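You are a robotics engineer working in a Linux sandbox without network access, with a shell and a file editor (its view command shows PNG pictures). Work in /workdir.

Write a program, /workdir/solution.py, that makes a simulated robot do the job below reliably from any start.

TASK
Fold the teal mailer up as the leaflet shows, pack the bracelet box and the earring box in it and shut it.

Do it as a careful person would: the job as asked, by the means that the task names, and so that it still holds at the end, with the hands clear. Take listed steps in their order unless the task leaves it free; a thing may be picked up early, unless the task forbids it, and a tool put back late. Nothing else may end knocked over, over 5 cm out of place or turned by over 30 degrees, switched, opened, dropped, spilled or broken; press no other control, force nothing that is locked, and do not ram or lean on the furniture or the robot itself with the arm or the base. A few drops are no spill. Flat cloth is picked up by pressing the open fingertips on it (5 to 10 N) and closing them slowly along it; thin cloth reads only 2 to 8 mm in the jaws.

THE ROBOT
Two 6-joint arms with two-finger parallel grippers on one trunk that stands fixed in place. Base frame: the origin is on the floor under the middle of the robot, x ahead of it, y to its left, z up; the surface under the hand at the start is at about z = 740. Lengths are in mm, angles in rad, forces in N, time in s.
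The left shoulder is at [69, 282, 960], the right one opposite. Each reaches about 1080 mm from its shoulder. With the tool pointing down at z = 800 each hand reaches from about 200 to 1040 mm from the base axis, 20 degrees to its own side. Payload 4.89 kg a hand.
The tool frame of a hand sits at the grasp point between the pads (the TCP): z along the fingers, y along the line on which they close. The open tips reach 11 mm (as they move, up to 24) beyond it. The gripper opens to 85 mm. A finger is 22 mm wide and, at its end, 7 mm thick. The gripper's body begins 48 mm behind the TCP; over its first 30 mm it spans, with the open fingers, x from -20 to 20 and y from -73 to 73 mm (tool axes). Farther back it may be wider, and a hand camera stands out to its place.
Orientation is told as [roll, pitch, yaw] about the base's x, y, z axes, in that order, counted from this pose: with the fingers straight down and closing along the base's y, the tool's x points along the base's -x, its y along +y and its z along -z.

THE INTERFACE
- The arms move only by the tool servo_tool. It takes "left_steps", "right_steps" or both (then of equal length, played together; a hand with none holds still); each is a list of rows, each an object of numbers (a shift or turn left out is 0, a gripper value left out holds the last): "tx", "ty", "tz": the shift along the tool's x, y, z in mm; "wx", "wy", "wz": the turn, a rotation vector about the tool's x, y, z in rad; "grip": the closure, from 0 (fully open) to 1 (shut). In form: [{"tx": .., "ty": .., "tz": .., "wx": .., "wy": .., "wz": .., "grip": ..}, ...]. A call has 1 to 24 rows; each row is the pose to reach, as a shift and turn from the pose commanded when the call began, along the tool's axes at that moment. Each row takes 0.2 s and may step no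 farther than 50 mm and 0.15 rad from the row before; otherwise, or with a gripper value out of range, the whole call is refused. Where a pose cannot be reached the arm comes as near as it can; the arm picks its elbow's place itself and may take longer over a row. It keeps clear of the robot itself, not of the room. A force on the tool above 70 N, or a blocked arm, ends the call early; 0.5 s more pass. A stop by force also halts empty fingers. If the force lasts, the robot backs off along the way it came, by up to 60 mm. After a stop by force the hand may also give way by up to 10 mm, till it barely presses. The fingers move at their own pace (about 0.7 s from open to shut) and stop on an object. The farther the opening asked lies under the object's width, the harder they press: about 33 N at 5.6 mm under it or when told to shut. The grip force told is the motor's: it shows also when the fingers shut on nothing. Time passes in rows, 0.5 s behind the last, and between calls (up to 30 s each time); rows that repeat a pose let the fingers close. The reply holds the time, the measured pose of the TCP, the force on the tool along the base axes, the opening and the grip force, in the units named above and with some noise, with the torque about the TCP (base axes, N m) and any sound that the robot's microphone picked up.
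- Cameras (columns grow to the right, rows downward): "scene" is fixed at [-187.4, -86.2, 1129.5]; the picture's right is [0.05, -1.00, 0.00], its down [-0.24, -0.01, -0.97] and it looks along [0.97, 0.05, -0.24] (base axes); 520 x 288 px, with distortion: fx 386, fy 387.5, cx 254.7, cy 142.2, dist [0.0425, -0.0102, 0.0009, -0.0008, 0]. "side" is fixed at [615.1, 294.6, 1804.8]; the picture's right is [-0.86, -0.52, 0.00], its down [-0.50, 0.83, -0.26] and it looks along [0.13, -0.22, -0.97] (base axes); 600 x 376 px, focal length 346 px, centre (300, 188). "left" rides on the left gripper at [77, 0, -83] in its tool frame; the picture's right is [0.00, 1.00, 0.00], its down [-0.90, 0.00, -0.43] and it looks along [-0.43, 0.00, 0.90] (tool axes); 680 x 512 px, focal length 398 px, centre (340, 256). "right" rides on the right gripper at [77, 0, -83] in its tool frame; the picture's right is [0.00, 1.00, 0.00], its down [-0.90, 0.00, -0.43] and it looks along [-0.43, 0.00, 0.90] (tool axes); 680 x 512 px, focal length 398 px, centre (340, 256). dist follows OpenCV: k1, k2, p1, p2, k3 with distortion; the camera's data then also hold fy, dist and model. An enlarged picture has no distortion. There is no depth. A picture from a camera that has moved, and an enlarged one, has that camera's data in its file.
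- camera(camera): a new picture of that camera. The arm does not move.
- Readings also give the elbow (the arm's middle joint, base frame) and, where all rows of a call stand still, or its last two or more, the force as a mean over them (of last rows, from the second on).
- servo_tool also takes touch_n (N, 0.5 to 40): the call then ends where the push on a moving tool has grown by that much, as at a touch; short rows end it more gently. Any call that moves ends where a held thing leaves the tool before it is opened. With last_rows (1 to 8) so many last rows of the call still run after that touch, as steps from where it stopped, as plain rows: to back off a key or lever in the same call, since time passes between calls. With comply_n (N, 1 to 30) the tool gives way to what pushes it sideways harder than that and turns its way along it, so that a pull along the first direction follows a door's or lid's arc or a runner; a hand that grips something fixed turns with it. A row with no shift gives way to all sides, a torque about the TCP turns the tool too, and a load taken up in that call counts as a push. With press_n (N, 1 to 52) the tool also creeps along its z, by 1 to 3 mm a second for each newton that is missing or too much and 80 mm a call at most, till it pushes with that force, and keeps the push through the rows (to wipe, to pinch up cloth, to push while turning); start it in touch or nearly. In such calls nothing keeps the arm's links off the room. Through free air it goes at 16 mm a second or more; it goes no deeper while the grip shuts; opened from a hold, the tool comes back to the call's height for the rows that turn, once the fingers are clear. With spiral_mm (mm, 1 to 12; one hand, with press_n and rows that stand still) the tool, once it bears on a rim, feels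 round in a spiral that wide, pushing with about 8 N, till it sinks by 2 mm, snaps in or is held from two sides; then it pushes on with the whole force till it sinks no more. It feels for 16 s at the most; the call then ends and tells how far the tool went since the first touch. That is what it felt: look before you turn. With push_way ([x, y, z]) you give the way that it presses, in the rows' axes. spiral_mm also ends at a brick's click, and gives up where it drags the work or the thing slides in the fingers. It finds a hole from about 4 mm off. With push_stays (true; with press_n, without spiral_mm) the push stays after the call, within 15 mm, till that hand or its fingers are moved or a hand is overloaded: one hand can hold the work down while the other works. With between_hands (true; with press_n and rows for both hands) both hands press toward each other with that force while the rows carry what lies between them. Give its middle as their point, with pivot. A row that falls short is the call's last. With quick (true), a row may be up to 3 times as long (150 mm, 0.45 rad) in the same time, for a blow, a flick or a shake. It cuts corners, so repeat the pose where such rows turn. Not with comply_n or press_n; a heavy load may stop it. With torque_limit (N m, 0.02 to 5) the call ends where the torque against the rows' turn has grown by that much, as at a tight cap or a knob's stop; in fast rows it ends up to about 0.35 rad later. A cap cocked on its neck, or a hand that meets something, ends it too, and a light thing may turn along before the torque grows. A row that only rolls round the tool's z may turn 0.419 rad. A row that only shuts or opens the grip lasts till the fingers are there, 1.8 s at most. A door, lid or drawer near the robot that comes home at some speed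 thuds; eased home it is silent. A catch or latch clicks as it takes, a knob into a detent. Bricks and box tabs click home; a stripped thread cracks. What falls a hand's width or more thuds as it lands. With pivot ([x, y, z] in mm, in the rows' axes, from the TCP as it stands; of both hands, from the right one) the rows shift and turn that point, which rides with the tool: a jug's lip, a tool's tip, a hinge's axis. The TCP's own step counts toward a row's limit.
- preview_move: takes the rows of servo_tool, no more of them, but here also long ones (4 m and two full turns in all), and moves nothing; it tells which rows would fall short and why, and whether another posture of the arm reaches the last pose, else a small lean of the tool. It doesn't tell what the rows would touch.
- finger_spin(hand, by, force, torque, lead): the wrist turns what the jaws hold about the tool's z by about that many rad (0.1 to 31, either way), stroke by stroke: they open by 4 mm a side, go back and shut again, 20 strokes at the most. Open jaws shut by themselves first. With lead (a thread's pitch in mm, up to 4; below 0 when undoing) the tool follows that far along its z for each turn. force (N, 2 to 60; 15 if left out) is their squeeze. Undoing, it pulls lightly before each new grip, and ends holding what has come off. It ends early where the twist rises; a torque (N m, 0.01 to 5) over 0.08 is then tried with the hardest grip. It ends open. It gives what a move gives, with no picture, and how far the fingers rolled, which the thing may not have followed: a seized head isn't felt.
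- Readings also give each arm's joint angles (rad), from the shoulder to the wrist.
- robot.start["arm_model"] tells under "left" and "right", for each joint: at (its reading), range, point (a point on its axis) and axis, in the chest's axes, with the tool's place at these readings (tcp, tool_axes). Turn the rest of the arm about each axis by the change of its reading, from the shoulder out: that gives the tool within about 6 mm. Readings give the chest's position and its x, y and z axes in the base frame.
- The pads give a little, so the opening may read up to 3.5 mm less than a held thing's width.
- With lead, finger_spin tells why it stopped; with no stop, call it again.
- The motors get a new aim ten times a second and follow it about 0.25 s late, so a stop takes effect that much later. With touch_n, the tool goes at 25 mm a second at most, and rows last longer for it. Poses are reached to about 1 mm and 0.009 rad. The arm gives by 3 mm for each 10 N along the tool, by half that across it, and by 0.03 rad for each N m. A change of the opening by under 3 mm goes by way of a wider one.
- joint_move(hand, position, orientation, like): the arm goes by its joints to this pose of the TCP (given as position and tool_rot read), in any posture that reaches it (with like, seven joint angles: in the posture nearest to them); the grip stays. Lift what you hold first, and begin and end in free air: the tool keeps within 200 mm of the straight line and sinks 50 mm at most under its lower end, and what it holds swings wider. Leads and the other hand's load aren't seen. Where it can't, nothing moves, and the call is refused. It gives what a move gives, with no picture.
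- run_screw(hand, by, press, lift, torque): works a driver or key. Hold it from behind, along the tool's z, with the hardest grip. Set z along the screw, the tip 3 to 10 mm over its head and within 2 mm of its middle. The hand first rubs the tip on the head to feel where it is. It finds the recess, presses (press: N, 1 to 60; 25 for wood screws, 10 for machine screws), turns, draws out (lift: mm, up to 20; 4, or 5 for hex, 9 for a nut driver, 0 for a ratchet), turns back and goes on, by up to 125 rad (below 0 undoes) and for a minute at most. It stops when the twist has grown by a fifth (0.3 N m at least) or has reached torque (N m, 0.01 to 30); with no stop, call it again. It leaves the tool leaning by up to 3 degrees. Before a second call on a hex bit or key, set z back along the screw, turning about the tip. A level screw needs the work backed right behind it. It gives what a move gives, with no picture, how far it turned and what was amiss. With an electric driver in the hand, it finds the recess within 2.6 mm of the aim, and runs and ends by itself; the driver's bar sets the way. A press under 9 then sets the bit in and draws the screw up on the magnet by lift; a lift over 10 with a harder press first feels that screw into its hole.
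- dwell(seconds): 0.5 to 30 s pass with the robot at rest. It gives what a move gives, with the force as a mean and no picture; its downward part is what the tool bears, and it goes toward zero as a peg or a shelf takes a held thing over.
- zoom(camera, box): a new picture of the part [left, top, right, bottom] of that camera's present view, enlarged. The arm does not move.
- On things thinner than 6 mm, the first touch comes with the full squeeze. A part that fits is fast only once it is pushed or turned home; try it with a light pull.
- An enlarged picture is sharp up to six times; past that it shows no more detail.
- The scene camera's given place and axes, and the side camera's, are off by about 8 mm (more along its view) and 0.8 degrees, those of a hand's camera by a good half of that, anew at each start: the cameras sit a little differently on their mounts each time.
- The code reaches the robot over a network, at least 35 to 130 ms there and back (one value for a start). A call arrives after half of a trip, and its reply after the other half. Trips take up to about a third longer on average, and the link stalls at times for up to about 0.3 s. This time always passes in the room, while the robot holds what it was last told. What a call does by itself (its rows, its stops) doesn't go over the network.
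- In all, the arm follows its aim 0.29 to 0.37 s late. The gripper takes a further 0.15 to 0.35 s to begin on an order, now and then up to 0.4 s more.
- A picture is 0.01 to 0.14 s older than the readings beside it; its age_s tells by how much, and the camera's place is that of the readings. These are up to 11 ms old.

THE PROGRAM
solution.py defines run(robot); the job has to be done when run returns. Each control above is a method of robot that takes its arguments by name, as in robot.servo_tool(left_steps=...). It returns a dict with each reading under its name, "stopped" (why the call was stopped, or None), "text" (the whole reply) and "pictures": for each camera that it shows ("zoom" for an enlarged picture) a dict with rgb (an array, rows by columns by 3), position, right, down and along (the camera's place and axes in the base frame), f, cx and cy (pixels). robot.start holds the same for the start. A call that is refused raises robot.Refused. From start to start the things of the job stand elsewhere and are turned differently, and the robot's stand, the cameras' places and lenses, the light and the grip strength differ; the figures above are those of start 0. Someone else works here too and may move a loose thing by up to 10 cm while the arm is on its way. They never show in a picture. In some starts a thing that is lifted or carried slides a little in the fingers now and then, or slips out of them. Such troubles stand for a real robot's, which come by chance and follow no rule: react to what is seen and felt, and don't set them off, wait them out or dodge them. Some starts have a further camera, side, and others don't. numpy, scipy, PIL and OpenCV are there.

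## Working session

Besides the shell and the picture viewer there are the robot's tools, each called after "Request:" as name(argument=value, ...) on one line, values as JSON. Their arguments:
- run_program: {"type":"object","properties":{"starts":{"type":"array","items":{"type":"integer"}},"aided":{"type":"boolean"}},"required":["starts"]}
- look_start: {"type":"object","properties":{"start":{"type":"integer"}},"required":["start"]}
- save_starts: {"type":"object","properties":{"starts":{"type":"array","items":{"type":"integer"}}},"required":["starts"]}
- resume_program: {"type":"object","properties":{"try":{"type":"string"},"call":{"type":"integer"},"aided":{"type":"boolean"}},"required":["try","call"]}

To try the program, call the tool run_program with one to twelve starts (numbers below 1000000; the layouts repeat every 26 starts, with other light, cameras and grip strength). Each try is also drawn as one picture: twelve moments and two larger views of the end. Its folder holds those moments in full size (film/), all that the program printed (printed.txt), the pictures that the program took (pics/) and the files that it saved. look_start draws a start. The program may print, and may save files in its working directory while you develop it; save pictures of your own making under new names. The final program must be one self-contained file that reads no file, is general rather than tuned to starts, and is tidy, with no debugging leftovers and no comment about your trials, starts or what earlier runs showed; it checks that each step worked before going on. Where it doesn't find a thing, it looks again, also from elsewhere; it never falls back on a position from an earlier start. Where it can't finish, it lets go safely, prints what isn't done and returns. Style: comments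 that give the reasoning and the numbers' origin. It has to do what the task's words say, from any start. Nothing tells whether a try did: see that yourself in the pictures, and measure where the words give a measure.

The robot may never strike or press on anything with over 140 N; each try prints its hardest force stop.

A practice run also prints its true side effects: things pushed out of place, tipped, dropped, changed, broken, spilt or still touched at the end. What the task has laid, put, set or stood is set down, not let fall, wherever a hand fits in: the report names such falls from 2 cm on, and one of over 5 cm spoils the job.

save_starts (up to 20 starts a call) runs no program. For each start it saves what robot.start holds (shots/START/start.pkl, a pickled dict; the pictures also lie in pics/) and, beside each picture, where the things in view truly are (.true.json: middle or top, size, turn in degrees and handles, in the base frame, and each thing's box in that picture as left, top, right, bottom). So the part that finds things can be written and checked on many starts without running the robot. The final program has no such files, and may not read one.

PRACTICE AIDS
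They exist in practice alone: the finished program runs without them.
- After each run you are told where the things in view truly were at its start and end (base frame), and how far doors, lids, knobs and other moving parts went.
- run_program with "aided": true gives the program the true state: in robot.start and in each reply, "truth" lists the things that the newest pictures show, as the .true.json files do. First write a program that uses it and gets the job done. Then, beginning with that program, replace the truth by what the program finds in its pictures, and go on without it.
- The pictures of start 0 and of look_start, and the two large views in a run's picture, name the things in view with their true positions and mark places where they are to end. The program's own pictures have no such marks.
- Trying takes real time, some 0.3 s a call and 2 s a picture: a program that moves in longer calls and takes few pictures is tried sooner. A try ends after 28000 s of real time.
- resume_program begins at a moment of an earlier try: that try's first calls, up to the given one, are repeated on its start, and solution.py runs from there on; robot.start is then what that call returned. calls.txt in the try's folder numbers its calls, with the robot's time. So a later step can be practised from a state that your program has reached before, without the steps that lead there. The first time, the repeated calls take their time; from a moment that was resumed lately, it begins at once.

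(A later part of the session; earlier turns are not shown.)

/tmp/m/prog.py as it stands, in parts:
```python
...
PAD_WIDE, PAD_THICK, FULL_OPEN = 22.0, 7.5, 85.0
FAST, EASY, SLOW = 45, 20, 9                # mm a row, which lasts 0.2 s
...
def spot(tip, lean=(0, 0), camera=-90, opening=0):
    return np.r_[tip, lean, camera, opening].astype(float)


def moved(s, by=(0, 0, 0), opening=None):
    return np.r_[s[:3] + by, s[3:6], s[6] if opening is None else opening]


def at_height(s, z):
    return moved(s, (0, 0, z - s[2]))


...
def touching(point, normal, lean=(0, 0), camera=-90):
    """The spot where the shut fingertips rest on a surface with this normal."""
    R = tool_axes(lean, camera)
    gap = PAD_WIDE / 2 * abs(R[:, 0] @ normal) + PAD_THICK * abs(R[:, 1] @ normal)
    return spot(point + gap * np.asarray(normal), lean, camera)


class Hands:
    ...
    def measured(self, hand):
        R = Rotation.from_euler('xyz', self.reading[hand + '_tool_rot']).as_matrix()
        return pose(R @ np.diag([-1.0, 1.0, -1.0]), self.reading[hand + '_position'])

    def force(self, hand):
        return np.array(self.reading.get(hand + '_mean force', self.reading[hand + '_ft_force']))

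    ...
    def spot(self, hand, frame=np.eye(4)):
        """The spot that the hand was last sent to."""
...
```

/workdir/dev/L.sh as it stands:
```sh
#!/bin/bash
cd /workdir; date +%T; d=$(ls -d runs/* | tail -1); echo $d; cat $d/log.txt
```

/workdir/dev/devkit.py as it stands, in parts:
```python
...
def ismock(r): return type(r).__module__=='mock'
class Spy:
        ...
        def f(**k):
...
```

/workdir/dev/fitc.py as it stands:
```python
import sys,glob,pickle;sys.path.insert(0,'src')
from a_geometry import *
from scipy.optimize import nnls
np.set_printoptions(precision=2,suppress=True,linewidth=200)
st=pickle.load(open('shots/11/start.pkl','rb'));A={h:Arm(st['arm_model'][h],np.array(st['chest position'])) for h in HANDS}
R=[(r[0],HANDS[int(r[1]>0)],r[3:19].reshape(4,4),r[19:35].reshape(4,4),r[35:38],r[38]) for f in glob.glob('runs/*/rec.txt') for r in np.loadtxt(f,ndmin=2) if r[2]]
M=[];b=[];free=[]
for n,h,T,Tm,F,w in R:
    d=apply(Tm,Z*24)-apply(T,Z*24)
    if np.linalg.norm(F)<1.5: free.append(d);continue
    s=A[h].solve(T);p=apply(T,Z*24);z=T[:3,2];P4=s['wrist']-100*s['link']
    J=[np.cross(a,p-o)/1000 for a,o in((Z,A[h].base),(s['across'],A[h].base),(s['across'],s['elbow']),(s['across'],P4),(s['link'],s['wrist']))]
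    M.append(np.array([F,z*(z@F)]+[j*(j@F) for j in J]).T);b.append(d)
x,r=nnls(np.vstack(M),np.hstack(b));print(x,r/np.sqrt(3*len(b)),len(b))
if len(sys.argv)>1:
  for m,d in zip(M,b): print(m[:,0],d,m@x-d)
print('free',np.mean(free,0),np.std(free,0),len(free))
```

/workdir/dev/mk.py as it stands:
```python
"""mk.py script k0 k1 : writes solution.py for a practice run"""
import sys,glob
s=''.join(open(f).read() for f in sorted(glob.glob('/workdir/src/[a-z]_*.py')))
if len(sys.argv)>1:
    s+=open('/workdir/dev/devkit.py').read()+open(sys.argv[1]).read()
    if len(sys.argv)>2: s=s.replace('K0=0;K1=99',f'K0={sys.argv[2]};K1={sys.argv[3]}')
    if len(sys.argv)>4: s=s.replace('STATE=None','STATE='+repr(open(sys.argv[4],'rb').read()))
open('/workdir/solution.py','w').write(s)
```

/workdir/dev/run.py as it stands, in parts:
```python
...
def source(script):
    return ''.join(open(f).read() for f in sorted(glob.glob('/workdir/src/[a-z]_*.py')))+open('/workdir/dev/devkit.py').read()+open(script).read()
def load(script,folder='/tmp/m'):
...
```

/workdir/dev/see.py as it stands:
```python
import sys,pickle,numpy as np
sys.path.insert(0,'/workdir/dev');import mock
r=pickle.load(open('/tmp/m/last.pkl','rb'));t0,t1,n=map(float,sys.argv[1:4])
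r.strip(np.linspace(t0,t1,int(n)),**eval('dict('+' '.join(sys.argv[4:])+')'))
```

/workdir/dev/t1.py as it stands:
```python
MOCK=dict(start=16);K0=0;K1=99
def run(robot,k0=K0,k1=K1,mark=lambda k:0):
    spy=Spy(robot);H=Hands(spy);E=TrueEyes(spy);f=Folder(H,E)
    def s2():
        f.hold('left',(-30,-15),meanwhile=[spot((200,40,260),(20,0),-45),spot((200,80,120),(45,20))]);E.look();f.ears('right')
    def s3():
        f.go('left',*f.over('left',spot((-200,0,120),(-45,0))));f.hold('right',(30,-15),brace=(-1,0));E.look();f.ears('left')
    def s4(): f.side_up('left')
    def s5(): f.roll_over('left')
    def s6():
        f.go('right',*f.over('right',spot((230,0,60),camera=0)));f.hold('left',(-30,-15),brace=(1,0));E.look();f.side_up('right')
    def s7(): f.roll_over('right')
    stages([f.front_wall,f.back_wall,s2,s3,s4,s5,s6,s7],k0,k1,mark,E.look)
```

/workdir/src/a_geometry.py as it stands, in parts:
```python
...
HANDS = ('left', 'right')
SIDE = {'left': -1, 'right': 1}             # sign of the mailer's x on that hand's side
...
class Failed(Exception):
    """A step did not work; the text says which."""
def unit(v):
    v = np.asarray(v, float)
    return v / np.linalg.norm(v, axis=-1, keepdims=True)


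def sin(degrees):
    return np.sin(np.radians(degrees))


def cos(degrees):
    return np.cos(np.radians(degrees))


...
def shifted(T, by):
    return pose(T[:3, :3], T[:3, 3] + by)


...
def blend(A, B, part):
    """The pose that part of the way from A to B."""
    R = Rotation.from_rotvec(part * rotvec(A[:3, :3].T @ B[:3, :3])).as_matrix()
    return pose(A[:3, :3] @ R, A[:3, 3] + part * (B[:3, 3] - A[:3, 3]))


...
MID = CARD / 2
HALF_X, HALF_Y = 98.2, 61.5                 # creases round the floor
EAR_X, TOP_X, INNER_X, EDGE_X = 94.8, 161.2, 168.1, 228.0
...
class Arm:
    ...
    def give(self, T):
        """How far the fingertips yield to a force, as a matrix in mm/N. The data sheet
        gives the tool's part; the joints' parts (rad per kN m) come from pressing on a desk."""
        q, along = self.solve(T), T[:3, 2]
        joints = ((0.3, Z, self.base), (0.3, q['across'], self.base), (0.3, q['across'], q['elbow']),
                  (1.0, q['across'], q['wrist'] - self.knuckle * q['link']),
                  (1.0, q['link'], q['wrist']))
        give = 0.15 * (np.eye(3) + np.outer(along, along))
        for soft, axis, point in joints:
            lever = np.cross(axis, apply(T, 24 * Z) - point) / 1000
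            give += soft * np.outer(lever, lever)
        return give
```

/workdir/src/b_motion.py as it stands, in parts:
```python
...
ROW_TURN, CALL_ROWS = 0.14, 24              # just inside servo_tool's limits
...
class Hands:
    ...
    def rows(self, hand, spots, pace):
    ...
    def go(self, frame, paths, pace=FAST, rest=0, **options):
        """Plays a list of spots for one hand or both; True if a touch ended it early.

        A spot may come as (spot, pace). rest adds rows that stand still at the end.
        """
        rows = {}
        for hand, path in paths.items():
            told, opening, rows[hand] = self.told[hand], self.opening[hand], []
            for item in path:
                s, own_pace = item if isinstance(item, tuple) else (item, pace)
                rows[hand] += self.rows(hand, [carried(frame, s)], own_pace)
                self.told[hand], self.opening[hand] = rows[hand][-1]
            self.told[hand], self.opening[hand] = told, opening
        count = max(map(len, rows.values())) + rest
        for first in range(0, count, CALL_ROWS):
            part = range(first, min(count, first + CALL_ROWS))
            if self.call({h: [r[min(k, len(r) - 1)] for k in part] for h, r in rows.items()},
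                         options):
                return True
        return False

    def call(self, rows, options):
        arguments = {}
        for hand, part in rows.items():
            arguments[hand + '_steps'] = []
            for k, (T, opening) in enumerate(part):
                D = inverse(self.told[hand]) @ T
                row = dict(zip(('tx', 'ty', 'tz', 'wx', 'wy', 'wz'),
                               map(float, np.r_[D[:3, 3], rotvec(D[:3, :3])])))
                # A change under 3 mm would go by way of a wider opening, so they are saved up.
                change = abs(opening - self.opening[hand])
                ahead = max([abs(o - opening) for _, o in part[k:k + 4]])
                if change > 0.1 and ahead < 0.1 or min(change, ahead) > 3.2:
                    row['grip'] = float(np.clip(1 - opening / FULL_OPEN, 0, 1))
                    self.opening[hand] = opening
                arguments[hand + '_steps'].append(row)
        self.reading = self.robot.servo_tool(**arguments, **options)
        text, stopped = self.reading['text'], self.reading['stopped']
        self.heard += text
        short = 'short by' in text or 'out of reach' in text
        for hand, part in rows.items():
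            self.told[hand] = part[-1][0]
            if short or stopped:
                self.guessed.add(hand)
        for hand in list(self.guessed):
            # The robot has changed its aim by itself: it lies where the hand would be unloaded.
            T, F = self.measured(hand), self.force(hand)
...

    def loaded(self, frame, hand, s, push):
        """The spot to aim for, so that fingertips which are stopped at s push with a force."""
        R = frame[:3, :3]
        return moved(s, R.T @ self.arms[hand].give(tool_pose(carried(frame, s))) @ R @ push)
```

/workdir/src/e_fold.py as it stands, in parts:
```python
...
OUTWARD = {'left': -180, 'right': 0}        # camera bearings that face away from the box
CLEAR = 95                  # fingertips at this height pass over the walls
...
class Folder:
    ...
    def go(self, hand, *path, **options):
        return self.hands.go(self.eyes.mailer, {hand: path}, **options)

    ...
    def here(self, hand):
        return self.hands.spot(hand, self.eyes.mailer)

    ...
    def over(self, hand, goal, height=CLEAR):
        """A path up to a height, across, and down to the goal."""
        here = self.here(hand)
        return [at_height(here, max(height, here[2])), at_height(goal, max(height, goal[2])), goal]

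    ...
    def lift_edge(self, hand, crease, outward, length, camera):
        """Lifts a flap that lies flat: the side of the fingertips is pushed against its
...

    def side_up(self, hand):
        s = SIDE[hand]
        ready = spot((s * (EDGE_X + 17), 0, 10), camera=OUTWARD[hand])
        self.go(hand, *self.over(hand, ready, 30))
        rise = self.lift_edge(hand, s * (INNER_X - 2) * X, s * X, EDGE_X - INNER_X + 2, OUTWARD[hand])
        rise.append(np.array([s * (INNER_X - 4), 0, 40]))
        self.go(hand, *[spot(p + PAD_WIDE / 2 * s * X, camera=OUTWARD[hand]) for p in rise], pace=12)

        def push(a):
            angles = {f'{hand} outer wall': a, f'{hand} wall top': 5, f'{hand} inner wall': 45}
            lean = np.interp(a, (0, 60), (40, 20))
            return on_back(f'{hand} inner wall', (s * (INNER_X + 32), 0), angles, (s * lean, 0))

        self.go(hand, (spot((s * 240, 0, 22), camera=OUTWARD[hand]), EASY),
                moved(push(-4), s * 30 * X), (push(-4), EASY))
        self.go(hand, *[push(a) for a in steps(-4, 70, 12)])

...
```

```bash
cd /workdir && dev/L.sh | cut -c1-170; python dev/fitc.py
```

```text
15:07:34
runs/017_start16
--- stage 0
[1] hold 4.5s/5 L(-40.7,30.4,6.4)F(-0,-0,33) R(34.3,-142.1,9.3) | 
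[2] hold 5.7s/8 L(-40.7,30.3,6.4)F(-1,5,44) | 
[3] lift_edge 7.7s/12 l44N R(35.0,-135.4,0.5)F(4,-11,3) | 
[4] lift_edge 8.8s/15 l44N R(35.0,-135.4,0.6)F(2,-12,1) | 
[5] lift_edge 9.9s/18 l44N R(35.2,-135.2,0.6)F(3,-16,1) | 
[6] lift_edge 12.1s/23 l44N R(35.9,-120.6,41.1)F(5,-16,7) | F=40 
[7] lift_edge 13.2s/25 l44N R(33.6,-140.3,37.6) | F=15 
[8] front_wall 15.9s/29 l45N R(34.4,-102.0,41.1)F(-1,-5,2) | F=63 
[9] front_wall 17.9s/32 l44N R(34.3,-33.1,40.0)F(-0,-5,2) | F=135 
[10] crush 19.2s/34 l45N R(34.5,-31.8,37.2)F(-0,-2,7) | F=138 RFe=-6 LFe=-6 
[11] crush 20.6s/36 l44N R(34.8,-31.0,33.3)F(-1,-1,10) | F=142 RFe=-14 LFe=-14 
[12] crush 21.9s/38 l44N R(34.6,-29.4,28.5)F(0,1,16) | F=147 RFe=-27 LFe=-27 
[13] crush 25.6s/42 l45N R(34.5,-30.0,27.2)F(1,-1,14) | RFe=-29 LFe=-29 
[14] front_wall 27.6s/45 l45N R(34.5,-90.8,43.1) | F=86 RFe=-12 LFe=-12 
--- stage 1
[15] hold 32.3s/50 L(-34.2,202.2,7.8)F(-1,-2,30) R(25.5,320.6,9.4) | teal(564,-188,742,-90,0) 
[16] hold 33.4s/52 L(-34.4,202.1,7.7)F(2,-6,41) | 
[17] hold 34.5s/54 L(-34.3,202.1,7.7)F(1,-5,44) | 
[18] lift_edge 36.5s/56 l45N R(24.9,312.4,0.8)F(-2,15,0) | 
[19] lift_edge 38.6s/60 l45N R(26.2,297.6,38.4)F(-1,14,8) | tuck=42 
[20] lift_edge 40.7s/63 l44N R(25.7,315.5,33.4) | tuck=16 
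[21] back_wall 45.8s/69 l45N R(26.0,233.7,40.0)w70.8F(-0,3,-0) | tuck=65 
[22] back_wall 47.4s/72 l45N R(25.8,244.2,31.2)w3.0F(1,-0,6) | tuck=90 
[23] hold 50.9s/77 L(-150.4,-1.4,6.3)F(-2,-0,28) r7N | 
[24] hold 52.0s/80 L(-150.4,-1.4,6.1)F(-3,0,46) r6N | Lt=2 
[25] back_wall 56.8s/88 l47N R(25.7,-76.9,150.2)w3.0F(1,-2,4) | tuck=-52 lid=8 B=134 
[26] back_wall 59.7s/93 L(-29.5,26.6,42.2)F(-0,1,6) r3N | teal(568,-187,741,-90,0) B=138 lid=4 LBe=-3 Lt=0 RBe=-3 
[27] crush 60.9s/94 L(-29.6,25.4,40.0)F(0,2,8) | tuck=-50 B=140 lid=1 LBe=-6 RBe=-6 
[28] crush 62.2s/96 L(-29.4,24.1,36.6)F(-2,3,16) | tuck=-48 B=143 lid=-4 LBe=-13 RBe=-13 
[29] crush 63.5s/98 L(-29.4,22.6,34.1)F(1,3,24) | tuck=-46 B=146 lid=-9 LBe=-20 RBe=-20 
[30] crush 64.9s/100 L(-29.2,21.4,32.1)F(-1,4,28) | B=149 lid=-13 LBe=-28 RBe=-28 
[31] crush 68.6s/105 L(-29.5,19.2,29.0)F(-1,4,26) r5N | tuck=-43 B=153 lid=-19 LBe=-45 RBe=-45 
[32] hold 71.9s/110 L(-148.9,-6.9,6.0)F(-1,-4,33) | tuck=-48 LBe=-21 lid=-3 B=142 
[33] hold 73.1s/112 L(-148.9,-6.9,5.9)F(-0,-1,46) | Lt=2 
[34] back_wall 75.0s/116 l45N R(25.7,69.6,214.1)w3.0F(-1,0,8) | tuck=4 LBe=-19 B=90 RBe=-19 
[35] back_wall 77.2s/119 l44N R(26.4,72.1,259.5)w40.0 | tuck=-1 B=88 
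--- stage 2
[36] hold 81.9s/124 L(-29.9,-13.5,6.5)F(3,4,32) R(199.3,80.6,119.6) | 
[37] hold 83.0s/125 L(-29.9,-13.5,6.4)F(2,1,42) | 
[38] ears 85.0s/128 l42N R(121.6,97.6,14.6) |  the right wrist leant on something, up to 15 N
[39] ears 89.7s/135 l42N R(59.6,36.6,18.5) | RBe=156 B=80 
[40] ears 91.7s/138 l43N R(169.7,26.2,18.7) | RBe=84 
[41] ears 93.8s/141 l42N R(123.7,-98.1,16.2) | 
[42] ears 98.5s/147 l41N R(60.6,-37.6,18.5) | RFe=157 F=81 
[43] ears 100.5s/150 l41N R(167.8,-26.9,19.1) | RFe=84 
--- stage 3
[44] s3 104.4s/153 L(-199.3,0.3,121.9) | 
[45] hold 108.9s/157 R(30.1,-14.4,6.1)F(0,-2,34) | 
[46] hold 110.1s/158 R(30.0,-14.4,6.0)F(6,3,43) | 
[47] hold 111.2s/160 R(29.9,-14.5,6.0)F(6,3,43) | 
[48] ears 114.3s/164 L(-122.9,98.2,15.7) r45N | 
[49] ears 119.1s/171 L(-60.8,36.4,19.4) r46N | LBe=155 
[50] ears 121.0s/174 L(-170.4,26.3,20.6) r45N | LBe=83 
[51] ears 123.2s/176 L(-124.0,-97.7,14.3) r47N | 
[52] ears 127.9s/183 L(-60.3,-36.4,18.8) r47N | LFe=155 
[53] ears 129.8s/186 L(-169.4,-26.8,19.8) r46N | LFe=83 
--- stage 4
[54] side_up 133.6s/190 L(-245.3,0.2,11.1) r46N | 
[55] lift_edge 135.5s/193 L(-240.0,-0.0,0.3)F(-11,1,1) r47N | 
[56] lift_edge 136.7s/195 L(-239.9,-0.0,0.1)F(-16,-1,0) r46N | 
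[57] lift_edge 138.8s/198 L(-223.5,0.1,42.1)F(-8,-1,6) r46N | Li=29 Lt=14 
[58] lift_edge 139.9s/200 L(-244.2,-0.2,37.3) r46N | Li=10 Lt=0 
[59] side_up 143.3s/205 L(-177.0,1.1,40.3)F(-3,-0,1) r46N | Li=76 Lt=12 Lo=7 
[60] side_up 147.8s/212 L(-197.7,0.5,13.6) r47N | Li=43 Lt=3 Lo=2 
[61] side_up 149.9s/215 L(-112.2,0.7,98.3) r46N | Li=65 Lt=9 Lo=54 
--- stage 5
[62] roll_over 151.7s/217 L(-88.0,1.6,77.0)w38.9F(-2,-1,7) r47N | Li=73 Lt=11 Lo=80 LBe=87 LFe=87 
[63] roll_over 153.7s/220 L(-84.5,1.6,64.4)w40.3F(-0,1,7) r46N | Li=82 Lo=90 LBe=90 LFe=90 
[64] roll_over 155.7s/223 L(-83.5,1.8,54.5)w41.9F(-5,-1,17) r46N | Lt=16 Li=100 Lo=93 LBe=105 LFe=107 
[65] roll_over 157.9s/226 L(-82.8,1.9,55.9)w43.9F(-18,-9,54) r43N | Lt=27 Li=91 
[66] roll_over 165.6s/235 L(-93.0,1.5,35.2)w35.4F(4,4,11) r46N | Lt=60 Li=111 Lo=90 LBe=90 LFe=90 
[67] roll_over 168.2s/239 L(-90.9,1.5,33.5)w35.4F(12,2,10) r47N | Li=115 F=82 B=82 
[68] roll_over 169.2s/241 L(-90.4,2.4,66.3)w34.1F(9,-4,37) r4N | teal(566,-186,741,-90,0) Li=93 Lt=22 Lo=62  stopped in row 2 (left hand): the held thing left the tool; t
EXC Failed('a move was stopped (stopped in row 2 (left hand): the held thing left the tool; the commanded pose is now the measured one)') ['s5:643', 'roll_over:569', 'go:
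[0.26 0.06 0.36 0.33 0.   1.68 0.01] 0.7078368007801182 28
free [-0.48  0.31  0.54] [0.48 0.79 0.8 ] 6
```

```bash
cd /workdir && sed -n 52,55p runs/017_start16/calls.txt; python - <<'E'
p='src/e_fold.py';s=open(p).read()
a=s.index("    def side_up(")
s=s[:a]+'''    def square_walls(self, hand):
        """Folding the ears has pushed the long walls out by some 7 degrees, and friction in
        the creases keeps them there. Pushed in again, they stay nearly upright."""
        x, lean = 45 * SIDE[hand], (20 * SIDE[hand], 0)
        front = [spot((x, y, 50), lean) for y in (-105, -HALF_Y - 7, -95)]
        back = [spot((x, y, 215), lean) for y in (150, 35, 100)]
        self.go(hand, *self.over(hand, front[0]), (front[1], SLOW), (front[2], EASY),
                spot((4 * x, -40, 150), lean), spot((4 * x, 60, 265), lean), at_height(back[0], 265),
                back[0], (back[1], EASY), (back[2], EASY), at_height(back[2], 265),
                spot((5 * x, 0, 265), lean))

    def side_up(self, hand):
        s = SIDE[hand]
        ready = spot((s * (EDGE_X + 17), 0, 10), camera=OUTWARD[hand])
        self.go(hand, *self.over(hand, ready, 30))
        rise = self.lift_edge(hand, s * (INNER_X - 2) * X, s * X, EDGE_X - INNER_X + 2, OUTWARD[hand])
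        self.go(hand, *[spot(p + PAD_WIDE / 2 * s * X, camera=OUTWARD[hand]) for p in rise], pace=12)

        def push(a, r):
            return touching(np.array([s * (HALF_X + MID + r * cos(a)), 0, r * sin(a)]),
                            unit((s, 0, -1)), (s * 45, 0))

        self.go(hand, (at_height(ready, 40), EASY), moved(push(6, 150), 15 * Z), push(6, 140))
        self.go(hand, *[push(a, r) for a, r in ((7, 112), (25, 110), (45, 105), (60, 85), (72, 60), (90, 55))],
                pace=EASY)

    def roll_over(self, hand):
        s = SIDE[hand]

        def astride(x, z, lean, opening):
            """(x, z) is the pad's corner of the fingertip that is farther in."""
            middle = np.array([s * (x + opening / 2 * cos(lean)), 0, z - opening / 2 * sin(lean)])
            return spot(middle, (s * lean, 0), -90, opening)

        wall = HALF_X + MID
        for p in ((106, 84, 30, 0), (92, 84, 25, 0), (80, 76, 20, 34), (72, 62, 15, 34), (71, 48, 8, 30), (71, 28, 0, 30)):
            self.go(hand, astride(*p), pace=SLOW)
        for w in (22, 14, 9):
            self.go(hand, astride(wall - w, 28, 0, w), rest=1)
        self.go(hand, astride(wall - 9, 22, 0, 9), rest=1)
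        self.go(hand, moved(self.here(hand), opening=30), rest=1)
        self.go(hand, at_height(self.here(hand), CLEAR))
'''
open(p,'w').write(s)
p='src/a_geometry.py';s=open(p).read()
s=s.replace("(0.3, Z, self.base), (0.3, q['across'], self.base), (0.3, q['across'], q['elbow'])","(0.36, Z, self.base), (0.33, q['across'], self.base), (0.1, q['across'], q['elbow'])").replace("(1.0, q['across']","(1.4, q['across']").replace("(1.0, q['link']","(0.2, q['link']").replace("0.15 * (np.eye(3) + np.outer(along, along))","0.24 * np.eye(3) + 0.08 * np.outer(along, along)")
open(p,'w').write(s)
p='dev/t1.py';s=open(p).read()
s=s.replace("def s4(): f.side_up('left')","def s4(): f.square_walls('left');f.side_up('left')").replace("f=Folder(H,E)","f=Folder(H,E);resync(H)")
open(p,'w').write(s)
open('dev/devkit.py','a').write('''def resync(H):
    for h in HANDS:
        F=H.force(h);T=H.measured(h)
        if H.opening[h]<1: H.opening[h]=0
        if np.linalg.norm(F)>3: H.told[h]=shifted(T,-H.arms[h].give(T)@F);H.guessed.add(h)
        if ismock(H.robot.r): H.told[h]=H.robot.r.cmd[h].copy();H.guessed.discard(h)
''')
E
python dev/run.py dev/t1.py 4 7 | cut -c1-190 | grep -v 'hold'
```

```text
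52 127.9 s servo_tool
53 129.8 s servo_tool
54 133.6 s servo_tool
55 135.5 s servo_tool
--- stage 4
[54] square_walls 123.6s L(-113.3,104.9,264.7) | F=87 right_coup>F
[55] square_walls 128.4s L(-224.3,-0.7,264.4) | B=86 
[56] side_up 131.8s L(-245.4,0.2,10.8) | 
[57] lift_edge 133.6s L(-239.1,0.3,0.9)F(-11,-0,0) | 
[58] lift_edge 134.6s L(-239.1,0.3,1.0)F(-16,0,0) | 
[59] lift_edge 136.6s L(-223.4,0.2,42.8)F(-14,0,9) | Lt=11 Li=31 
[60] lift_edge 137.6s L(-242.9,0.1,37.8) | Lt=0 Li=9 
[61] side_up 140.2s L(-204.6,0.6,41.4)F(-4,0,2) | Lt=23 Li=42 
[62] side_up 144.2s L(-244.7,0.4,9.9) | Lt=5 Li=17 
[63] side_up 147.0s L(-106.6,0.6,49.9)F(-2,0,2) | Lo=15 Lt=99 Li=42 
--- stage 5
[64] roll_over 148.6s L(-105.8,-0.1,83.3) | Lo=4 Lt=52 Li=19 
[65] roll_over 149.6s L(-91.9,-0.1,83.3) | 
[66] roll_over 150.6s L(-96.3,0.0,69.5)w34.0 | 
[67] roll_over 151.6s L(-89.0,0.1,57.1)w34.0 | 
[68] roll_over 152.6s L(-86.5,0.3,45.6)w30.0 | 
[69] roll_over 153.8s L(-86.7,0.5,28.0)w30.0 | 
[70] roll_over 154.8s L(-89.4,0.4,27.9)w22.0 | 
[71] roll_over 155.8s L(-93.3,0.4,27.8)w14.0 | 
[72] roll_over 156.8s L(-95.8,0.4,27.7)w9.0 | 
[73] roll_over 157.8s L(-95.8,0.4,21.8)w9.0 | 
[74] roll_over 158.8s L(-95.8,0.4,21.8)w30.0 | 
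[75] roll_over 159.8s L(-94.8,-0.3,94.3)w30.0 | 
--- stage 6
[76] s6 162.2s R(229.9,0.3,60.4) | 
[79] side_up 168.8s R(244.6,-0.2,10.1) | 
[80] lift_edge 170.6s R(239.0,0.0,0.1)F(13,-0,1) | 
[81] lift_edge 171.6s R(239.1,0.0,0.1)F(16,-0,1) | 
[82] lift_edge 173.6s R(224.1,-0.1,42.0)F(15,1,9) | Rt=11 Ri=30 
[83] lift_edge 174.6s R(242.5,-0.6,37.5) | Rt=0 Ri=9 
[84] side_up 177.2s R(204.2,-0.3,40.5)F(4,-0,2) | Rt=23 Ri=41 
[85] side_up 181.2s R(243.8,-0.0,9.7) | Rt=5 Ri=17 
[86] side_up 184.0s R(106.3,-0.6,50.7)F(2,-0,2) | Ro=15 Rt=99 Ri=42 
--- stage 7
[87] roll_over 185.6s R(105.8,-0.0,83.9) | Ro=4 Rt=52 Ri=18 
[88] roll_over 186.6s R(91.9,0.1,84.3) | 
[89] roll_over 187.6s R(95.8,-0.2,70.6)w34.0 | 
[90] roll_over 188.6s R(88.5,-0.4,58.2)w34.0 | 
[91] roll_over 189.6s R(86.0,-0.6,46.6)w30.0 | 
[92] roll_over 190.8s R(86.3,-0.7,28.7)w30.0 | 
[93] roll_over 191.8s R(88.9,-0.7,28.7)w22.0 | 
[94] roll_over 192.8s R(92.9,-0.7,28.7)w14.0 | 
[95] roll_over 193.8s R(95.4,-0.7,28.7)w9.0 | 
[96] roll_over 194.8s R(95.4,-0.7,22.7)w9.0 | 
[97] roll_over 195.8s R(95.5,-0.7,22.7)w30.0 | 
[98] roll_over 196.8s R(94.9,0.4,95.3)w30.0 | 

8s real, sim 118..197s, peak 44N
```

```bash
cd /workdir && python dev/see.py 143.5 147 8 'views=((-170,-420,60),),at=(-170,0,60),f=650'
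```

```text
(no output)
```

View /workdir/dev/a.png

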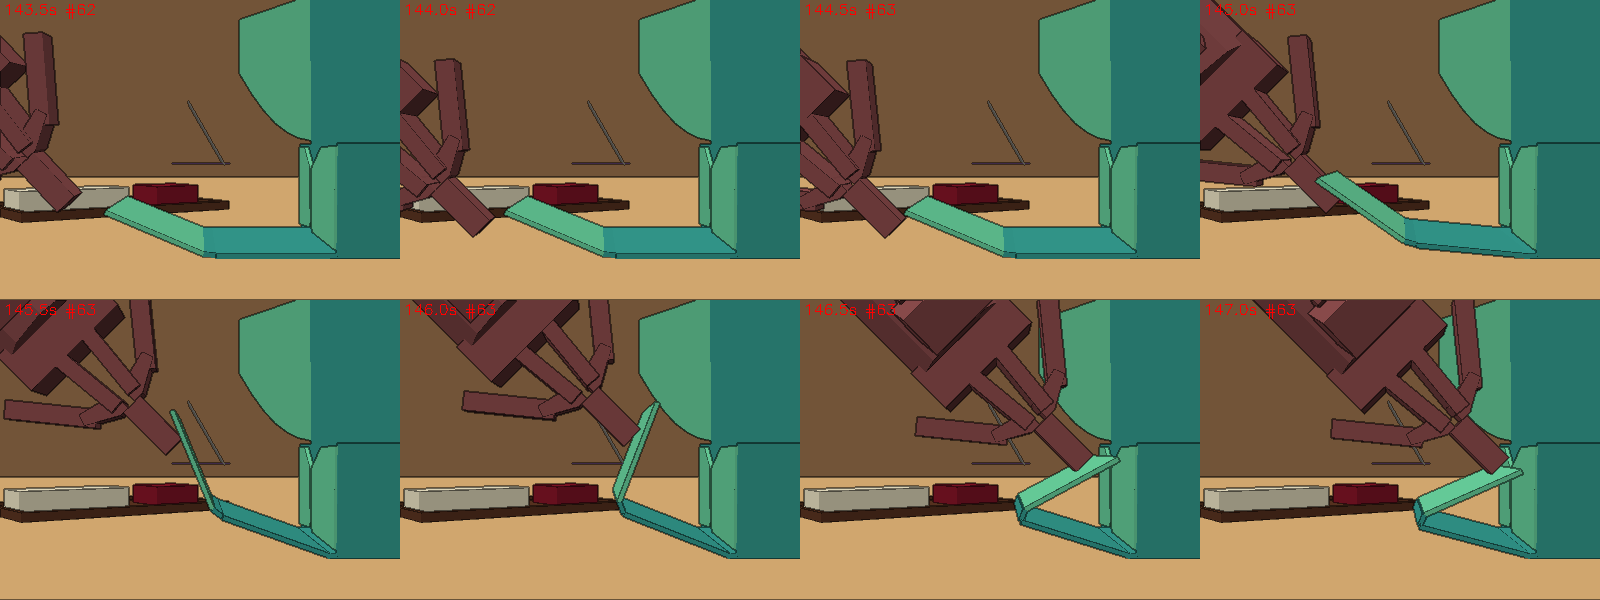

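```bash
cd /workdir && python - <<'E'
p='src/e_fold.py';s=open(p).read()
s=s.replace("((7, 112), (25, 110), (45, 105), (60, 85), (72, 60), (90, 55))","((7.5, 104), (25, 107), (45, 111), (65, 114), (90, 116), (42, 112), (40, 83), (55, 84), (70, 86), (86, 87))")
s=s.replace("((106, 84, 30, 0), (92, 84, 25, 0), (80, 76, 20, 34)","((104, 85, 30, 0), (92, 84, 25, 0), (80, 76, 20, 34)")
s=s.replace("(-105, -HALF_Y - 7, -95)","(-105, -HALF_Y - 9, -95)")
open(p,'w').write(s)
p='dev/t1.py';s=open(p).read()
s=s.replace(",-15)",",-8)")
open(p,'w').write(s)
E
python dev/run.py dev/t1.py 4 7 | cut -c1-190 | grep -v 'hold\|lift_e'
```

```text
--- stage 4
[54] square_walls 123.6s L(-79.5,127.6,265.1) | F=87 right_coup>F
[55] square_walls 128.2s L(-224.3,-0.7,264.4) | B=86 
[56] side_up 131.6s L(-245.4,0.2,10.8) | 
[61] side_up 140.0s L(-204.6,0.5,41.4)F(-4,0,2) | Lt=23 Li=42 
[62] side_up 144.0s L(-244.7,0.4,9.9) | Lt=5 Li=18 
[63] side_up 149.4s L(-111.8,0.2,80.7)F(-2,0,-0) | Lo=79 Lt=10 Li=20 
--- stage 5
[64] roll_over 150.4s L(-104.6,0.0,84.2)F(-2,0,-0) | LFe=89 Lo=84 
[65] roll_over 151.4s L(-93.1,0.0,83.4)F(-3,0,0) | LBe=90 Lo=90 Lt=13 Li=23 
[66] roll_over 152.4s L(-95.7,0.2,72.6)w34.2F(0,-1,6) | Lo=89 Lt=30 Li=40 
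[67] roll_over 153.4s L(-89.2,0.2,60.4)w34.0F(-2,-1,7) | Lo=90 Lt=62 
[68] roll_over 154.4s L(-85.9,0.6,48.5)w30.1F(1,-0,5) | Lo=89 Lt=88 
[69] roll_over 155.6s L(-85.7,0.7,30.4)w30.2F(2,0,4) | Lt=99 Li=51 
[70] roll_over 156.6s L(-88.4,0.7,29.5)w22.5F(1,0,3) | Li=60 
[71] roll_over 157.6s L(-92.4,0.7,29.0)w14.6F(2,0,2) | Li=72 
[72] roll_over 158.6s L(-95.0,0.7,28.7)w9.6F(2,1,1) | Li=80  heard: a click
[73] roll_over 159.6s L(-95.0,0.7,23.4)w9.6F(-0,0,2) | 
[74] roll_over 160.6s L(-95.8,0.4,21.8)w30.0 | 
[75] roll_over 161.6s L(-94.8,-0.3,94.3)w30.0 | 
--- stage 6
[76] s6 164.0s R(230.0,0.1,60.4) | 
[79] side_up 170.6s R(244.6,-0.2,10.1) | 
[84] side_up 179.2s R(204.2,-0.4,40.5)F(4,-0,2) | Rt=22 Ri=43 
[85] side_up 183.2s R(243.8,0.0,9.7) | Rt=5 Ri=18 
[86] side_up 188.6s R(111.6,-0.2,81.2)F(2,-0,-0) | Ro=79 Rt=10 Ri=20 
--- stage 7
[87] roll_over 189.6s R(104.5,-0.0,85.0)F(2,-0,0) | Ro=84 
[88] roll_over 190.6s R(92.9,0.1,84.5)F(3,-0,0) | RFe=90 RBe=90 Ro=90 Rt=12 Ri=22 
[89] roll_over 191.6s R(95.9,0.2,73.0)w34.2F(-0,-0,6) | Ro=88 Rt=29 Ri=40 
[90] roll_over 192.6s R(88.9,0.2,61.0)w34.1F(1,0,6) | Ro=90 Rt=60 
[91] roll_over 193.6s R(85.8,0.0,49.0)w30.1F(-1,0,5) | Ro=89 Rt=86 
[92] roll_over 194.8s R(85.6,-0.3,30.6)w30.2F(-2,0,4) | Rt=99 Ri=50 
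[93] roll_over 195.8s R(88.4,-0.3,29.9)w22.6F(-1,1,3) | Ri=60 
[94] roll_over 196.8s R(92.3,-0.3,29.8)w14.6F(-2,0,3) | Ri=71 
[95] roll_over 197.8s R(94.9,-0.3,29.5)w9.6F(-2,1,2) | Ri=80  heard: a click
[96] roll_over 198.8s R(95.0,-0.4,23.9)w9.6F(-2,0,2) | 
[97] roll_over 199.8s R(95.5,-0.7,22.7)w30.0 | 
[98] roll_over 200.8s R(94.8,0.4,95.3)w30.0 | 

11s real, sim 118..201s, peak 44N
```

```bash
cd /workdir && python dev/mk.py dev/t1.py 4 7
```

```text
(no output)
```

Request:
resume_program(try="017_start16", call=53, aided=true)

```text
start 16: the program ran to its end; ended at 171 s after 15 calls; force stops 0; side effects: mailer is still touched; mailer left side is still touched; mailer left inner is still touched; picture: runs/018_start16/film.png
truly, at the start (base frame, mm): teal mailer middle [566.0, -188.0, 741.0], turned -90.0 degrees; bracelet box middle [769.0, 112.0, 753.0], turned 125.0 degrees; teal mailer inside top [570.0, -188.0, 743.0], turned -90.0 degrees; earring box middle [832.0, 22.0, 753.0], turned 35.0 degrees; teal mailer right outer wall middle [565.0, -318.0, 741.0], turned to 0.0 degrees (shut 90.0, open 0.0); teal mailer right wall top middle [565.0, -353.0, 741.0], turned to 0.0 degrees (shut 90.0, open 0.0); teal mailer right back ear middle [657.0, -311.0, 741.0], turned to 0.0 degrees (shut 90.0, open 0.0); teal mailer right front ear middle [474.0, -310.0, 741.0], turned to -0.0 degrees (shut 90.0, open 0.0); teal mailer right inner wall middle [565.0, -387.0, 741.0], turned to 0.0 degrees (shut 90.0, open 0.0); teal mailer back wall middle [659.0, -189.0, 741.0], turned to -0.0 degrees (shut 90.0, open 0.0); teal mailer front wall middle [473.0, -187.0, 741.0], turned to 0.0 degrees (shut 90.0, open 0.0); teal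 mailer left inner wall middle [568.0, 11.0, 741.0], turned to 0.0 degrees (shut 90.0, open 0.0); teal mailer right lid wing middle [751.0, -300.0, 741.0], turned to 0.0 degrees (shut 90.0, open 0.0); teal mailer left wall top middle [567.0, -23.0, 741.0], turned to 0.0 degrees (shut 90.0, open 0.0); wooden order tray middle [792.0, 79.0, 744.0], turned 35.0 degrees; teal mailer lid middle [751.0, -189.0, 741.0], turned to 0.0 degrees (shut 90.0, open 0.0)
truly, at the end (base frame, mm): teal mailer middle [567.0, -186.0, 742.0], turned -90.0 degrees; bracelet box middle [769.0, 112.0, 753.0], turned 125.0 degrees; teal mailer inside top [571.0, -186.0, 743.0], turned -90.0 degrees; earring box middle [832.0, 22.0, 753.0], turned 35.0 degrees; teal mailer left wall top middle [567.0, -90.0, 805.0], turned to 89.5 degrees (shut 90.0, open 0.0); teal mailer left inner wall middle [567.0, -113.0, 782.0], turned to 50.7 degrees (shut 90.0, open 0.0); teal mailer left outer wall middle [567.0, -87.0, 773.0], turned to 88.2 degrees (shut 90.0, open 0.0); teal mailer left back ear middle [604.0, -91.0, 774.0], turned to 89.3 degrees (shut 90.0, open 0.0); teal mailer left front ear middle [530.0, -91.0, 774.0], turned to 89.3 degrees (shut 90.0, open 0.0); teal mailer right front ear middle [530.0, -284.0, 774.0], turned to 83.7 degrees (shut 90.0, open 0.0); teal mailer front wall middle [502.0, -186.0, 773.0], turned to 84.5 degrees (shut 90.0, open 0.0); teal mailer right back ear middle [604.0, -284.0, 774.0], turned to 83.6 degrees (shut 90.0, open 0.0); teal mailer back wall middle [631.0, -186.0, 773.0], turned to 85.0 degrees (shut 90.0, open 0.0); teal mailer right outer wall middle [567.0, -316.0, 742.0], turned to 0.1 degrees (shut 90.0, open 0.0); teal mailer left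 lid wing middle [638.0, -76.0, 865.0], turned to 0.6 degrees (shut 90.0, open 0.0); teal mailer lid middle [638.0, -186.0, 864.0], turned to 1.2 degrees (shut 90.0, open 0.0)
truly, parts that move: teal mailer right outer wall turns from 90 (shut) to 0 (open) degrees: 0 at the start, 0 to 0.1 on the way, 0.1 at the end; teal mailer right wall top turns from 90 (shut) to 0 (open) degrees: 0 at the start, 0 to 0 on the way, -0 at the end; teal mailer right back ear turns from 90 (shut) to 0 (open) degrees: 0 at the start, -44.6 to 156 on the way, 83.6 at the end; teal mailer right front ear turns from 90 (shut) to 0 (open) degrees: -0 at the start, -29.1 to 156.6 on the way, 83.7 at the end; teal mailer right inner wall turns from 90 (shut) to 0 (open) degrees: 0 at the start, 0 to 0 on the way, 0 at the end; teal mailer back wall turns from 90 (shut) to 0 (open) degrees: -0 at the start, -0.1 to 152.7 on the way, 85 at the end; teal mailer front wall turns from 90 (shut) to 0 (open) degrees: 0 at the start, 0 to 147.4 on the way, 84.5 at the end; teal mailer left inner wall turns from 90 (shut) to 0 (open) degrees: 0 at the start, 0 to 51.6 on the way, 50.7 at the end
```

```bash
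cd /workdir && dev/L.sh | cut -c1-170 | grep -v hold; python dev/fitc.py
```

```text
15:17:06
runs/018_start16
--- stage 4
[1] square_walls 135.4s/265 L(-79.6,127.4,262.6) r47N | F=86 
[2] square_walls 141.1s/278 L(-224.3,2.0,264.3) r48N | B=90 lid=2 
[3] side_up 144.7s/285 L(-244.4,0.5,9.7) r47N | 
[4] lift_edge 146.7s/290 L(-240.0,0.3,-0.1)F(-18,-2,0) r46N | 
[5] lift_edge 148.8s/296 L(-223.7,0.1,41.8)F(-15,0,11) r47N | Li=34 Lt=10 
[6] lift_edge 150.1s/299 L(-242.0,1.0,35.4) r46N | Li=13 Lt=0 
[7] side_up 152.8s/305 L(-203.0,0.3,40.0) r47N | Li=52 Lt=13 Lo=3 
[8] side_up 157.0s/314 L(-243.1,0.3,8.9) r46N | Li=22 Lt=1 Lo=0 
[9] side_up 162.5s/331 L(-110.6,0.3,79.6) r47N | Li=26 Lt=3 F=84 Lo=80 LBe=88 LFe=88 B=85 
--- stage 5
[10] roll_over 163.7s/334 L(-103.7,0.9,83.7) r48N | Lo=84 
[11] roll_over 164.8s/336 L(-91.8,1.7,83.8)F(-2,-0,0) r47N | Li=30 Lt=6 Lo=90 LBe=90 LFe=90 
[12] roll_over 166.6s/339 L(-94.9,1.3,71.0)w34.5F(-1,-2,3) r46N | Lt=20 Li=48 LBe=101 LFe=98 
[13] roll_over 167.8s/341 L(-86.8,1.0,59.4)w35.0F(-1,0,5) r46N | Lt=56 LBe=98 LFe=95 
[14] roll_over 169.6s/344 L(-84.9,-0.1,46.8)w37.4F(-0,-1,2) r46N | Lt=81 Li=43 Lo=87 LBe=89 LFe=89 
[15] roll_over 170.8s/346 L(-85.3,0.8,37.9)w30.8F(-1,0,-0) r5N | Lt=90 Li=51  stopped in row 3 (left hand): the held thing left the tool; the commanded pose is now the me
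EXC Failed('a move was stopped (stopped in row 3 (left hand): the held thing left the tool; the commanded pose is now the measured one)') ['s5:656', 'roll_over:571', 'go:
[0.25 0.06 0.36 0.34 0.   1.7  0.1 ] 0.7131130767083176 29
free [-0.48  0.31  0.54] [0.48 0.79 0.8 ] 6
```

```bash
cd /workdir && grep -h "held thing" runs/018_start16/log.txt | cut -c100-400; python - <<'E'
p='src/b_motion.py';s=open(p).read()
a=s.index("        count = max(map(len, rows.values())) + rest");b=s.index("    def call(")
s=s[:a]+'''        count, done = max(map(len, rows.values())) + rest, 0
        while done < count:
            part, before = range(done, min(count, done + CALL_ROWS)), dict(self.told)
            stopped = self.call({h: [r[min(k, len(r) - 1)] for k in part] for h, r in rows.items()},
                                options)
            done = part.stop
            if stopped and 'left the tool' in stopped:
                # Card that slides between the fingers counts as dropped. That also resets
                # the other hand's aim, so both take up their paths again.
                reached = part.start + int(re.search(r'row (\\d+)', stopped)[1]) - 1
                for h in HANDS:
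                    r = rows.get(h, [(before[h], self.opening[h])])
                    r = r[min(reached, len(r) - 1):]
                    rows[h] = [(blend(self.told[h], r[0][0], k / 3), self.opening[h]) for k in (1, 2)] + r
                count, done = max(map(len, rows.values())) + rest, 0
            elif stopped and 'touch_n' in options:
                return True
            elif stopped:
                raise Failed(f'a move was stopped ({stopped})')
        return False

'''+s[b:]
a=s.index("        for hand, part in rows.items():\n            self.told[hand] = part[-1][0]");b=s.index("    def loaded(")
s=s[:a]+'''        for hand, part in rows.items():
            self.told[hand] = part[-1][0]
        self.guessed.update(HANDS if stopped else rows if short else ())
        for hand in list(self.guessed):
            # The robot has changed its aim by itself: it lies where the hand would be unloaded.
            T, F = self.measured(hand), self.force(hand)
            if np.linalg.norm(F) < 2:
                self.guessed.remove(hand)
                self.told[hand] = T
            elif stopped or short:
                self.told[hand] = shifted(T, -self.arms[hand].give(T) @ F)
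        if short:
            raise Failed('a hand could not get to where it was needed')
        return stopped

'''+s[b:]
open(p,'w').write(s)
p='src/a_geometry.py';s=open(p).read()
s='import re\n\n'+s
open(p,'w').write(s)
E
tail -7 runs/018_start16/calls.txt; python dev/mk.py dev/t1.py 5 7
```

```text
t hand): the held thing left the tool; the commanded pose is now the measured one
manded pose is now the measured one)') ['s5:656', 'roll_over:571', 'go:406', 'go:335', 'call:635', 'call:373']
62 162.5 s servo_tool
63 163.7 s servo_tool
64 164.8 s servo_tool
65 166.6 s servo_tool
66 167.8 s servo_tool
67 169.6 s servo_tool
68 170.8 s servo_tool
```

Request:
resume_program(try="018_start16", call=62, aided=true)

```text
start 16: the program ran to its end; ended at 232 s after 37 calls; force stops 0; side effects: mailer is still touched; picture: runs/019_start16/film.png
truly, at the start (base frame, mm): teal mailer middle [566.0, -188.0, 741.0], turned -90.0 degrees; bracelet box middle [769.0, 112.0, 753.0], turned 125.0 degrees; teal mailer inside top [570.0, -188.0, 743.0], turned -90.0 degrees; earring box middle [832.0, 22.0, 753.0], turned 35.0 degrees; teal mailer right outer wall middle [565.0, -318.0, 741.0], turned to 0.0 degrees (shut 90.0, open 0.0); teal mailer right wall top middle [565.0, -353.0, 741.0], turned to 0.0 degrees (shut 90.0, open 0.0); teal mailer right back ear middle [657.0, -311.0, 741.0], turned to 0.0 degrees (shut 90.0, open 0.0); teal mailer right front ear middle [474.0, -310.0, 741.0], turned to -0.0 degrees (shut 90.0, open 0.0); teal mailer right inner wall middle [565.0, -387.0, 741.0], turned to 0.0 degrees (shut 90.0, open 0.0); teal mailer back wall middle [659.0, -189.0, 741.0], turned to -0.0 degrees (shut 90.0, open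 0.0); teal mailer front wall middle [473.0, -187.0, 741.0], turned to 0.0 degrees (shut 90.0, open 0.0); teal mailer left inner wall middle [568.0, 11.0, 741.0], turned to 0.0 degrees (shut 90.0, open 0.0); teal mailer right lid wing middle [751.0, -300.0, 741.0], turned to 0.0 degrees (shut 90.0, open 0.0); teal mailer left wall top middle [567.0, -23.0, 741.0], turned to 0.0 degrees (shut 90.0, open 0.0); wooden order tray middle [792.0, 79.0, 744.0], turned 35.0 degrees; teal mailer lid middle [751.0, -189.0, 741.0], turned to 0.0 degrees (shut 90.0, open 0.0)
truly, at the end (base frame, mm): teal mailer middle [566.0, -187.0, 741.0], turned -90.0 degrees; bracelet box middle [769.0, 112.0, 753.0], turned 125.0 degrees; teal mailer inside top [570.0, -187.0, 743.0], turned -90.0 degrees; earring box middle [832.0, 22.0, 753.0], turned 35.0 degrees; teal mailer left inner wall middle [566.0, -95.0, 775.0], turned to 98.9 degrees (shut 90.0, open 0.0); teal mailer right wall top middle [566.0, -282.0, 805.0], turned to 81.4 degrees (shut 90.0, open 0.0); teal mailer left outer wall middle [566.0, -88.0, 773.0], turned to 89.6 degrees (shut 90.0, open 0.0); teal mailer left front ear middle [530.0, -92.0, 774.0], turned to 89.5 degrees (shut 90.0, open 0.0); teal mailer left wall top middle [566.0, -92.0, 805.0], turned to 80.4 degrees (shut 90.0, open 0.0); teal mailer front wall middle [502.0, -187.0, 773.0], turned to 84.9 degrees (shut 90.0, open 0.0); teal mailer left back ear middle [603.0, -92.0, 774.0], turned to 89.5 degrees (shut 90.0, open 0.0); teal mailer right lid wing middle [638.0, -297.0, 865.0], turned to 0.1 degrees (shut 90.0, open 0.0); teal mailer back wall middle [631.0, -187.0, 773.0], turned to 84.9 degrees (shut 90.0, open 0.0); teal mailer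 right inner wall middle [566.0, -278.0, 775.0], turned to 97.9 degrees (shut 90.0, open 0.0); teal mailer right outer wall middle [566.0, -285.0, 773.0], turned to 89.6 degrees (shut 90.0, open 0.0); teal mailer right front ear middle [530.0, -282.0, 774.0], turned to 89.5 degrees (shut 90.0, open 0.0)
truly, parts that move: teal mailer right outer wall turns from 90 (shut) to 0 (open) degrees: 0 at the start, -0.1 to 90.9 on the way, 89.6 at the end; teal mailer right wall top turns from 90 (shut) to 0 (open) degrees: 0 at the start, 0 to 93.1 on the way, 81.4 at the end; teal mailer right back ear turns from 90 (shut) to 0 (open) degrees: 0 at the start, 0 to 97 on the way, 89.5 at the end; teal mailer right front ear turns from 90 (shut) to 0 (open) degrees: -0 at the start, -0 to 96.7 on the way, 89.5 at the end; teal mailer right inner wall turns from 90 (shut) to 0 (open) degrees: 0 at the start, 0 to 104.8 on the way, 97.9 at the end; teal mailer back wall turns from 90 (shut) to 0 (open) degrees: -0 at the start, -0 to 90 on the way, 84.9 at the end; teal mailer front wall turns from 90 (shut) to 0 (open) degrees: 0 at the start, 0 to 86.4 on the way, 84.9 at the end; teal mailer left inner wall turns from 90 (shut) to 0 (open) degrees: 0 at the start, 0 to 109 on the way, 98.9 at the end
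```

```bash
cd /workdir && dev/L.sh | cut -c1-170 | grep -v hold; python dev/fitc.py
```

```text
15:20:23
runs/019_start16
--- stage 5
[1] roll_over 163.7s/50 L(-104.1,0.5,85.5) r46N | Lo=83 
[2] roll_over 164.8s/52 L(-92.1,1.0,85.8)F(-2,0,-0) r47N | Li=28 Lt=5 Lo=90 LBe=90 LFe=90 
[3] roll_over 166.6s/54 L(-95.3,1.1,72.8)w34.5F(-2,1,4) r47N | Lt=17 Li=48 LBe=99 LFe=96 
[4] roll_over 167.8s/55 L(-87.2,0.8,60.6)w34.8F(-1,1,5) r46N | Lt=53 Li=50 
[5] roll_over 169.6s/58 L(-84.8,-0.2,47.7)w30.6F(-1,2,3) r47N | Lt=80 Li=47 LBe=89 LFe=89 
[6] roll_over 170.8s/60 L(-85.2,0.5,38.5)w30.6 r6N | Lt=88 Li=51 Lo=88  stopped in row 3 (left hand): the held thing left the tool; the commanded pose is now the measured
[7] roll_over 172.3s/62 L(-85.6,-0.2,31.0)w30.5F(2,0,2) R(30.0,-14.1,5.9)F(9,-0,46) | Lt=92 Li=56 
[8] roll_over 173.5s/64 L(-89.6,-0.6,29.3)w21.2F(-3,-0,1) r47N | Li=69 
[9] roll_over 175.3s/66 L(-91.7,-0.7,30.3)w17.2F(3,-1,2) r46N | Lt=83 Li=84 
[10] roll_over 177.2s/68 L(-95.3,-0.7,31.1)w9.3F(-1,-1,4) r45N | Lt=71 Li=109 Lo=90 
[11] roll_over 178.3s/70 L(-95.1,-0.5,28.1)w9.4F(-1,-1,9) r47N | Lt=80 Li=100  heard: click, click
[12] roll_over 180.7s/72 L(-95.3,-1.0,23.1)w29.8 r46N | 
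[13] roll_over 181.8s/74 L(-95.4,-0.2,95.3)w29.8 r47N | 
--- stage 6
[14] s6 184.3s/76 R(228.8,0.6,61.7) | 
[17] side_up 191.3s/83 l43N R(246.1,-0.6,10.9) | 
[18] lift_edge 193.3s/85 l43N R(240.1,-1.4,-0.0)F(13,2,0) | 
[19] lift_edge 194.4s/87 l44N R(240.1,-1.3,-0.0)F(16,-2,-1) | 
[20] lift_edge 196.6s/91 l45N R(224.0,-1.2,41.5)F(12,0,9) | Ri=32 Rt=12 
[21] lift_edge 198.7s/94 l43N R(243.9,-0.4,37.5) | Ri=11 Rt=0 
[22] side_up 201.4s/98 l44N R(205.8,-1.0,40.1)F(2,-0,0) | Ri=51 Rt=13 
[23] side_up 205.5s/104 l44N R(245.7,0.4,8.6) | Ri=22 Rt=1 
[24] side_up 211.1s/113 l44N R(112.3,0.5,80.4)F(2,-1,-1) | Ri=25 Rt=3 Ro=79 RBe=88 
--- stage 7
[25] roll_over 212.2s/114 l44N R(105.6,0.0,83.0) | Ro=84 
[26] roll_over 213.3s/116 l44N R(93.5,0.1,83.4) | Ri=28 Rt=5 Ro=90 RBe=90 
[27] roll_over 215.2s/119 l44N R(97.2,1.5,71.5)w34.8F(2,-0,4) | Rt=17 Ri=40 RBe=97 RFe=97 
[28] roll_over 216.3s/120 l44N R(89.1,1.5,59.4)w35.6F(0,0,6) | Rt=62 Ri=44 RBe=90 RFe=90 
[29] roll_over 218.2s/123 l44N R(86.3,0.4,47.5)w45.6 | Rt=83 Ri=37 Ro=86 
[30] roll_over 220.3s/127 l43N R(86.7,-0.1,27.8)w30.9F(-3,-0,2) | Rt=93 Ri=59 Ro=89 
[31] roll_over 222.1s/129 l44N R(89.4,0.2,26.4)w21.9F(-3,0,-1) | Ri=69 
[32] roll_over 224.2s/132 l43N R(91.8,0.4,27.7)w17.2F(-5,-3,4) | Rt=80 Ri=89 
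[33] roll_over 226.0s/134 l43N R(95.2,0.4,27.6)w9.9F(-2,-2,4) | Rt=75 Ri=105 
[34] roll_over 227.1s/136 l3N R(95.6,1.4,23.0)w9.9 | Ri=99 Rt=81  heard: click, click stopped in row 2 (right hand): the held thing left the tool; the commanded pose is n
[35] roll_over 228.7s/138 L(-29.6,-5.2,6.3)F(-4,4,46) R(94.6,1.5,23.0)w9.3F(6,4,-2) | Ro=90 
[36] roll_over 231.0s/141 l46N R(92.8,-0.7,23.0)w29.8 | 
[37] roll_over 232.3s/143 l46N R(92.8,-0.3,96.3)w29.8 | 
[0.23 0.08 0.36 0.35 0.02 1.63 0.36] 0.8620319394101579 40
free [-0.51  0.26  0.59] [0.46 0.66 0.71] 9
```

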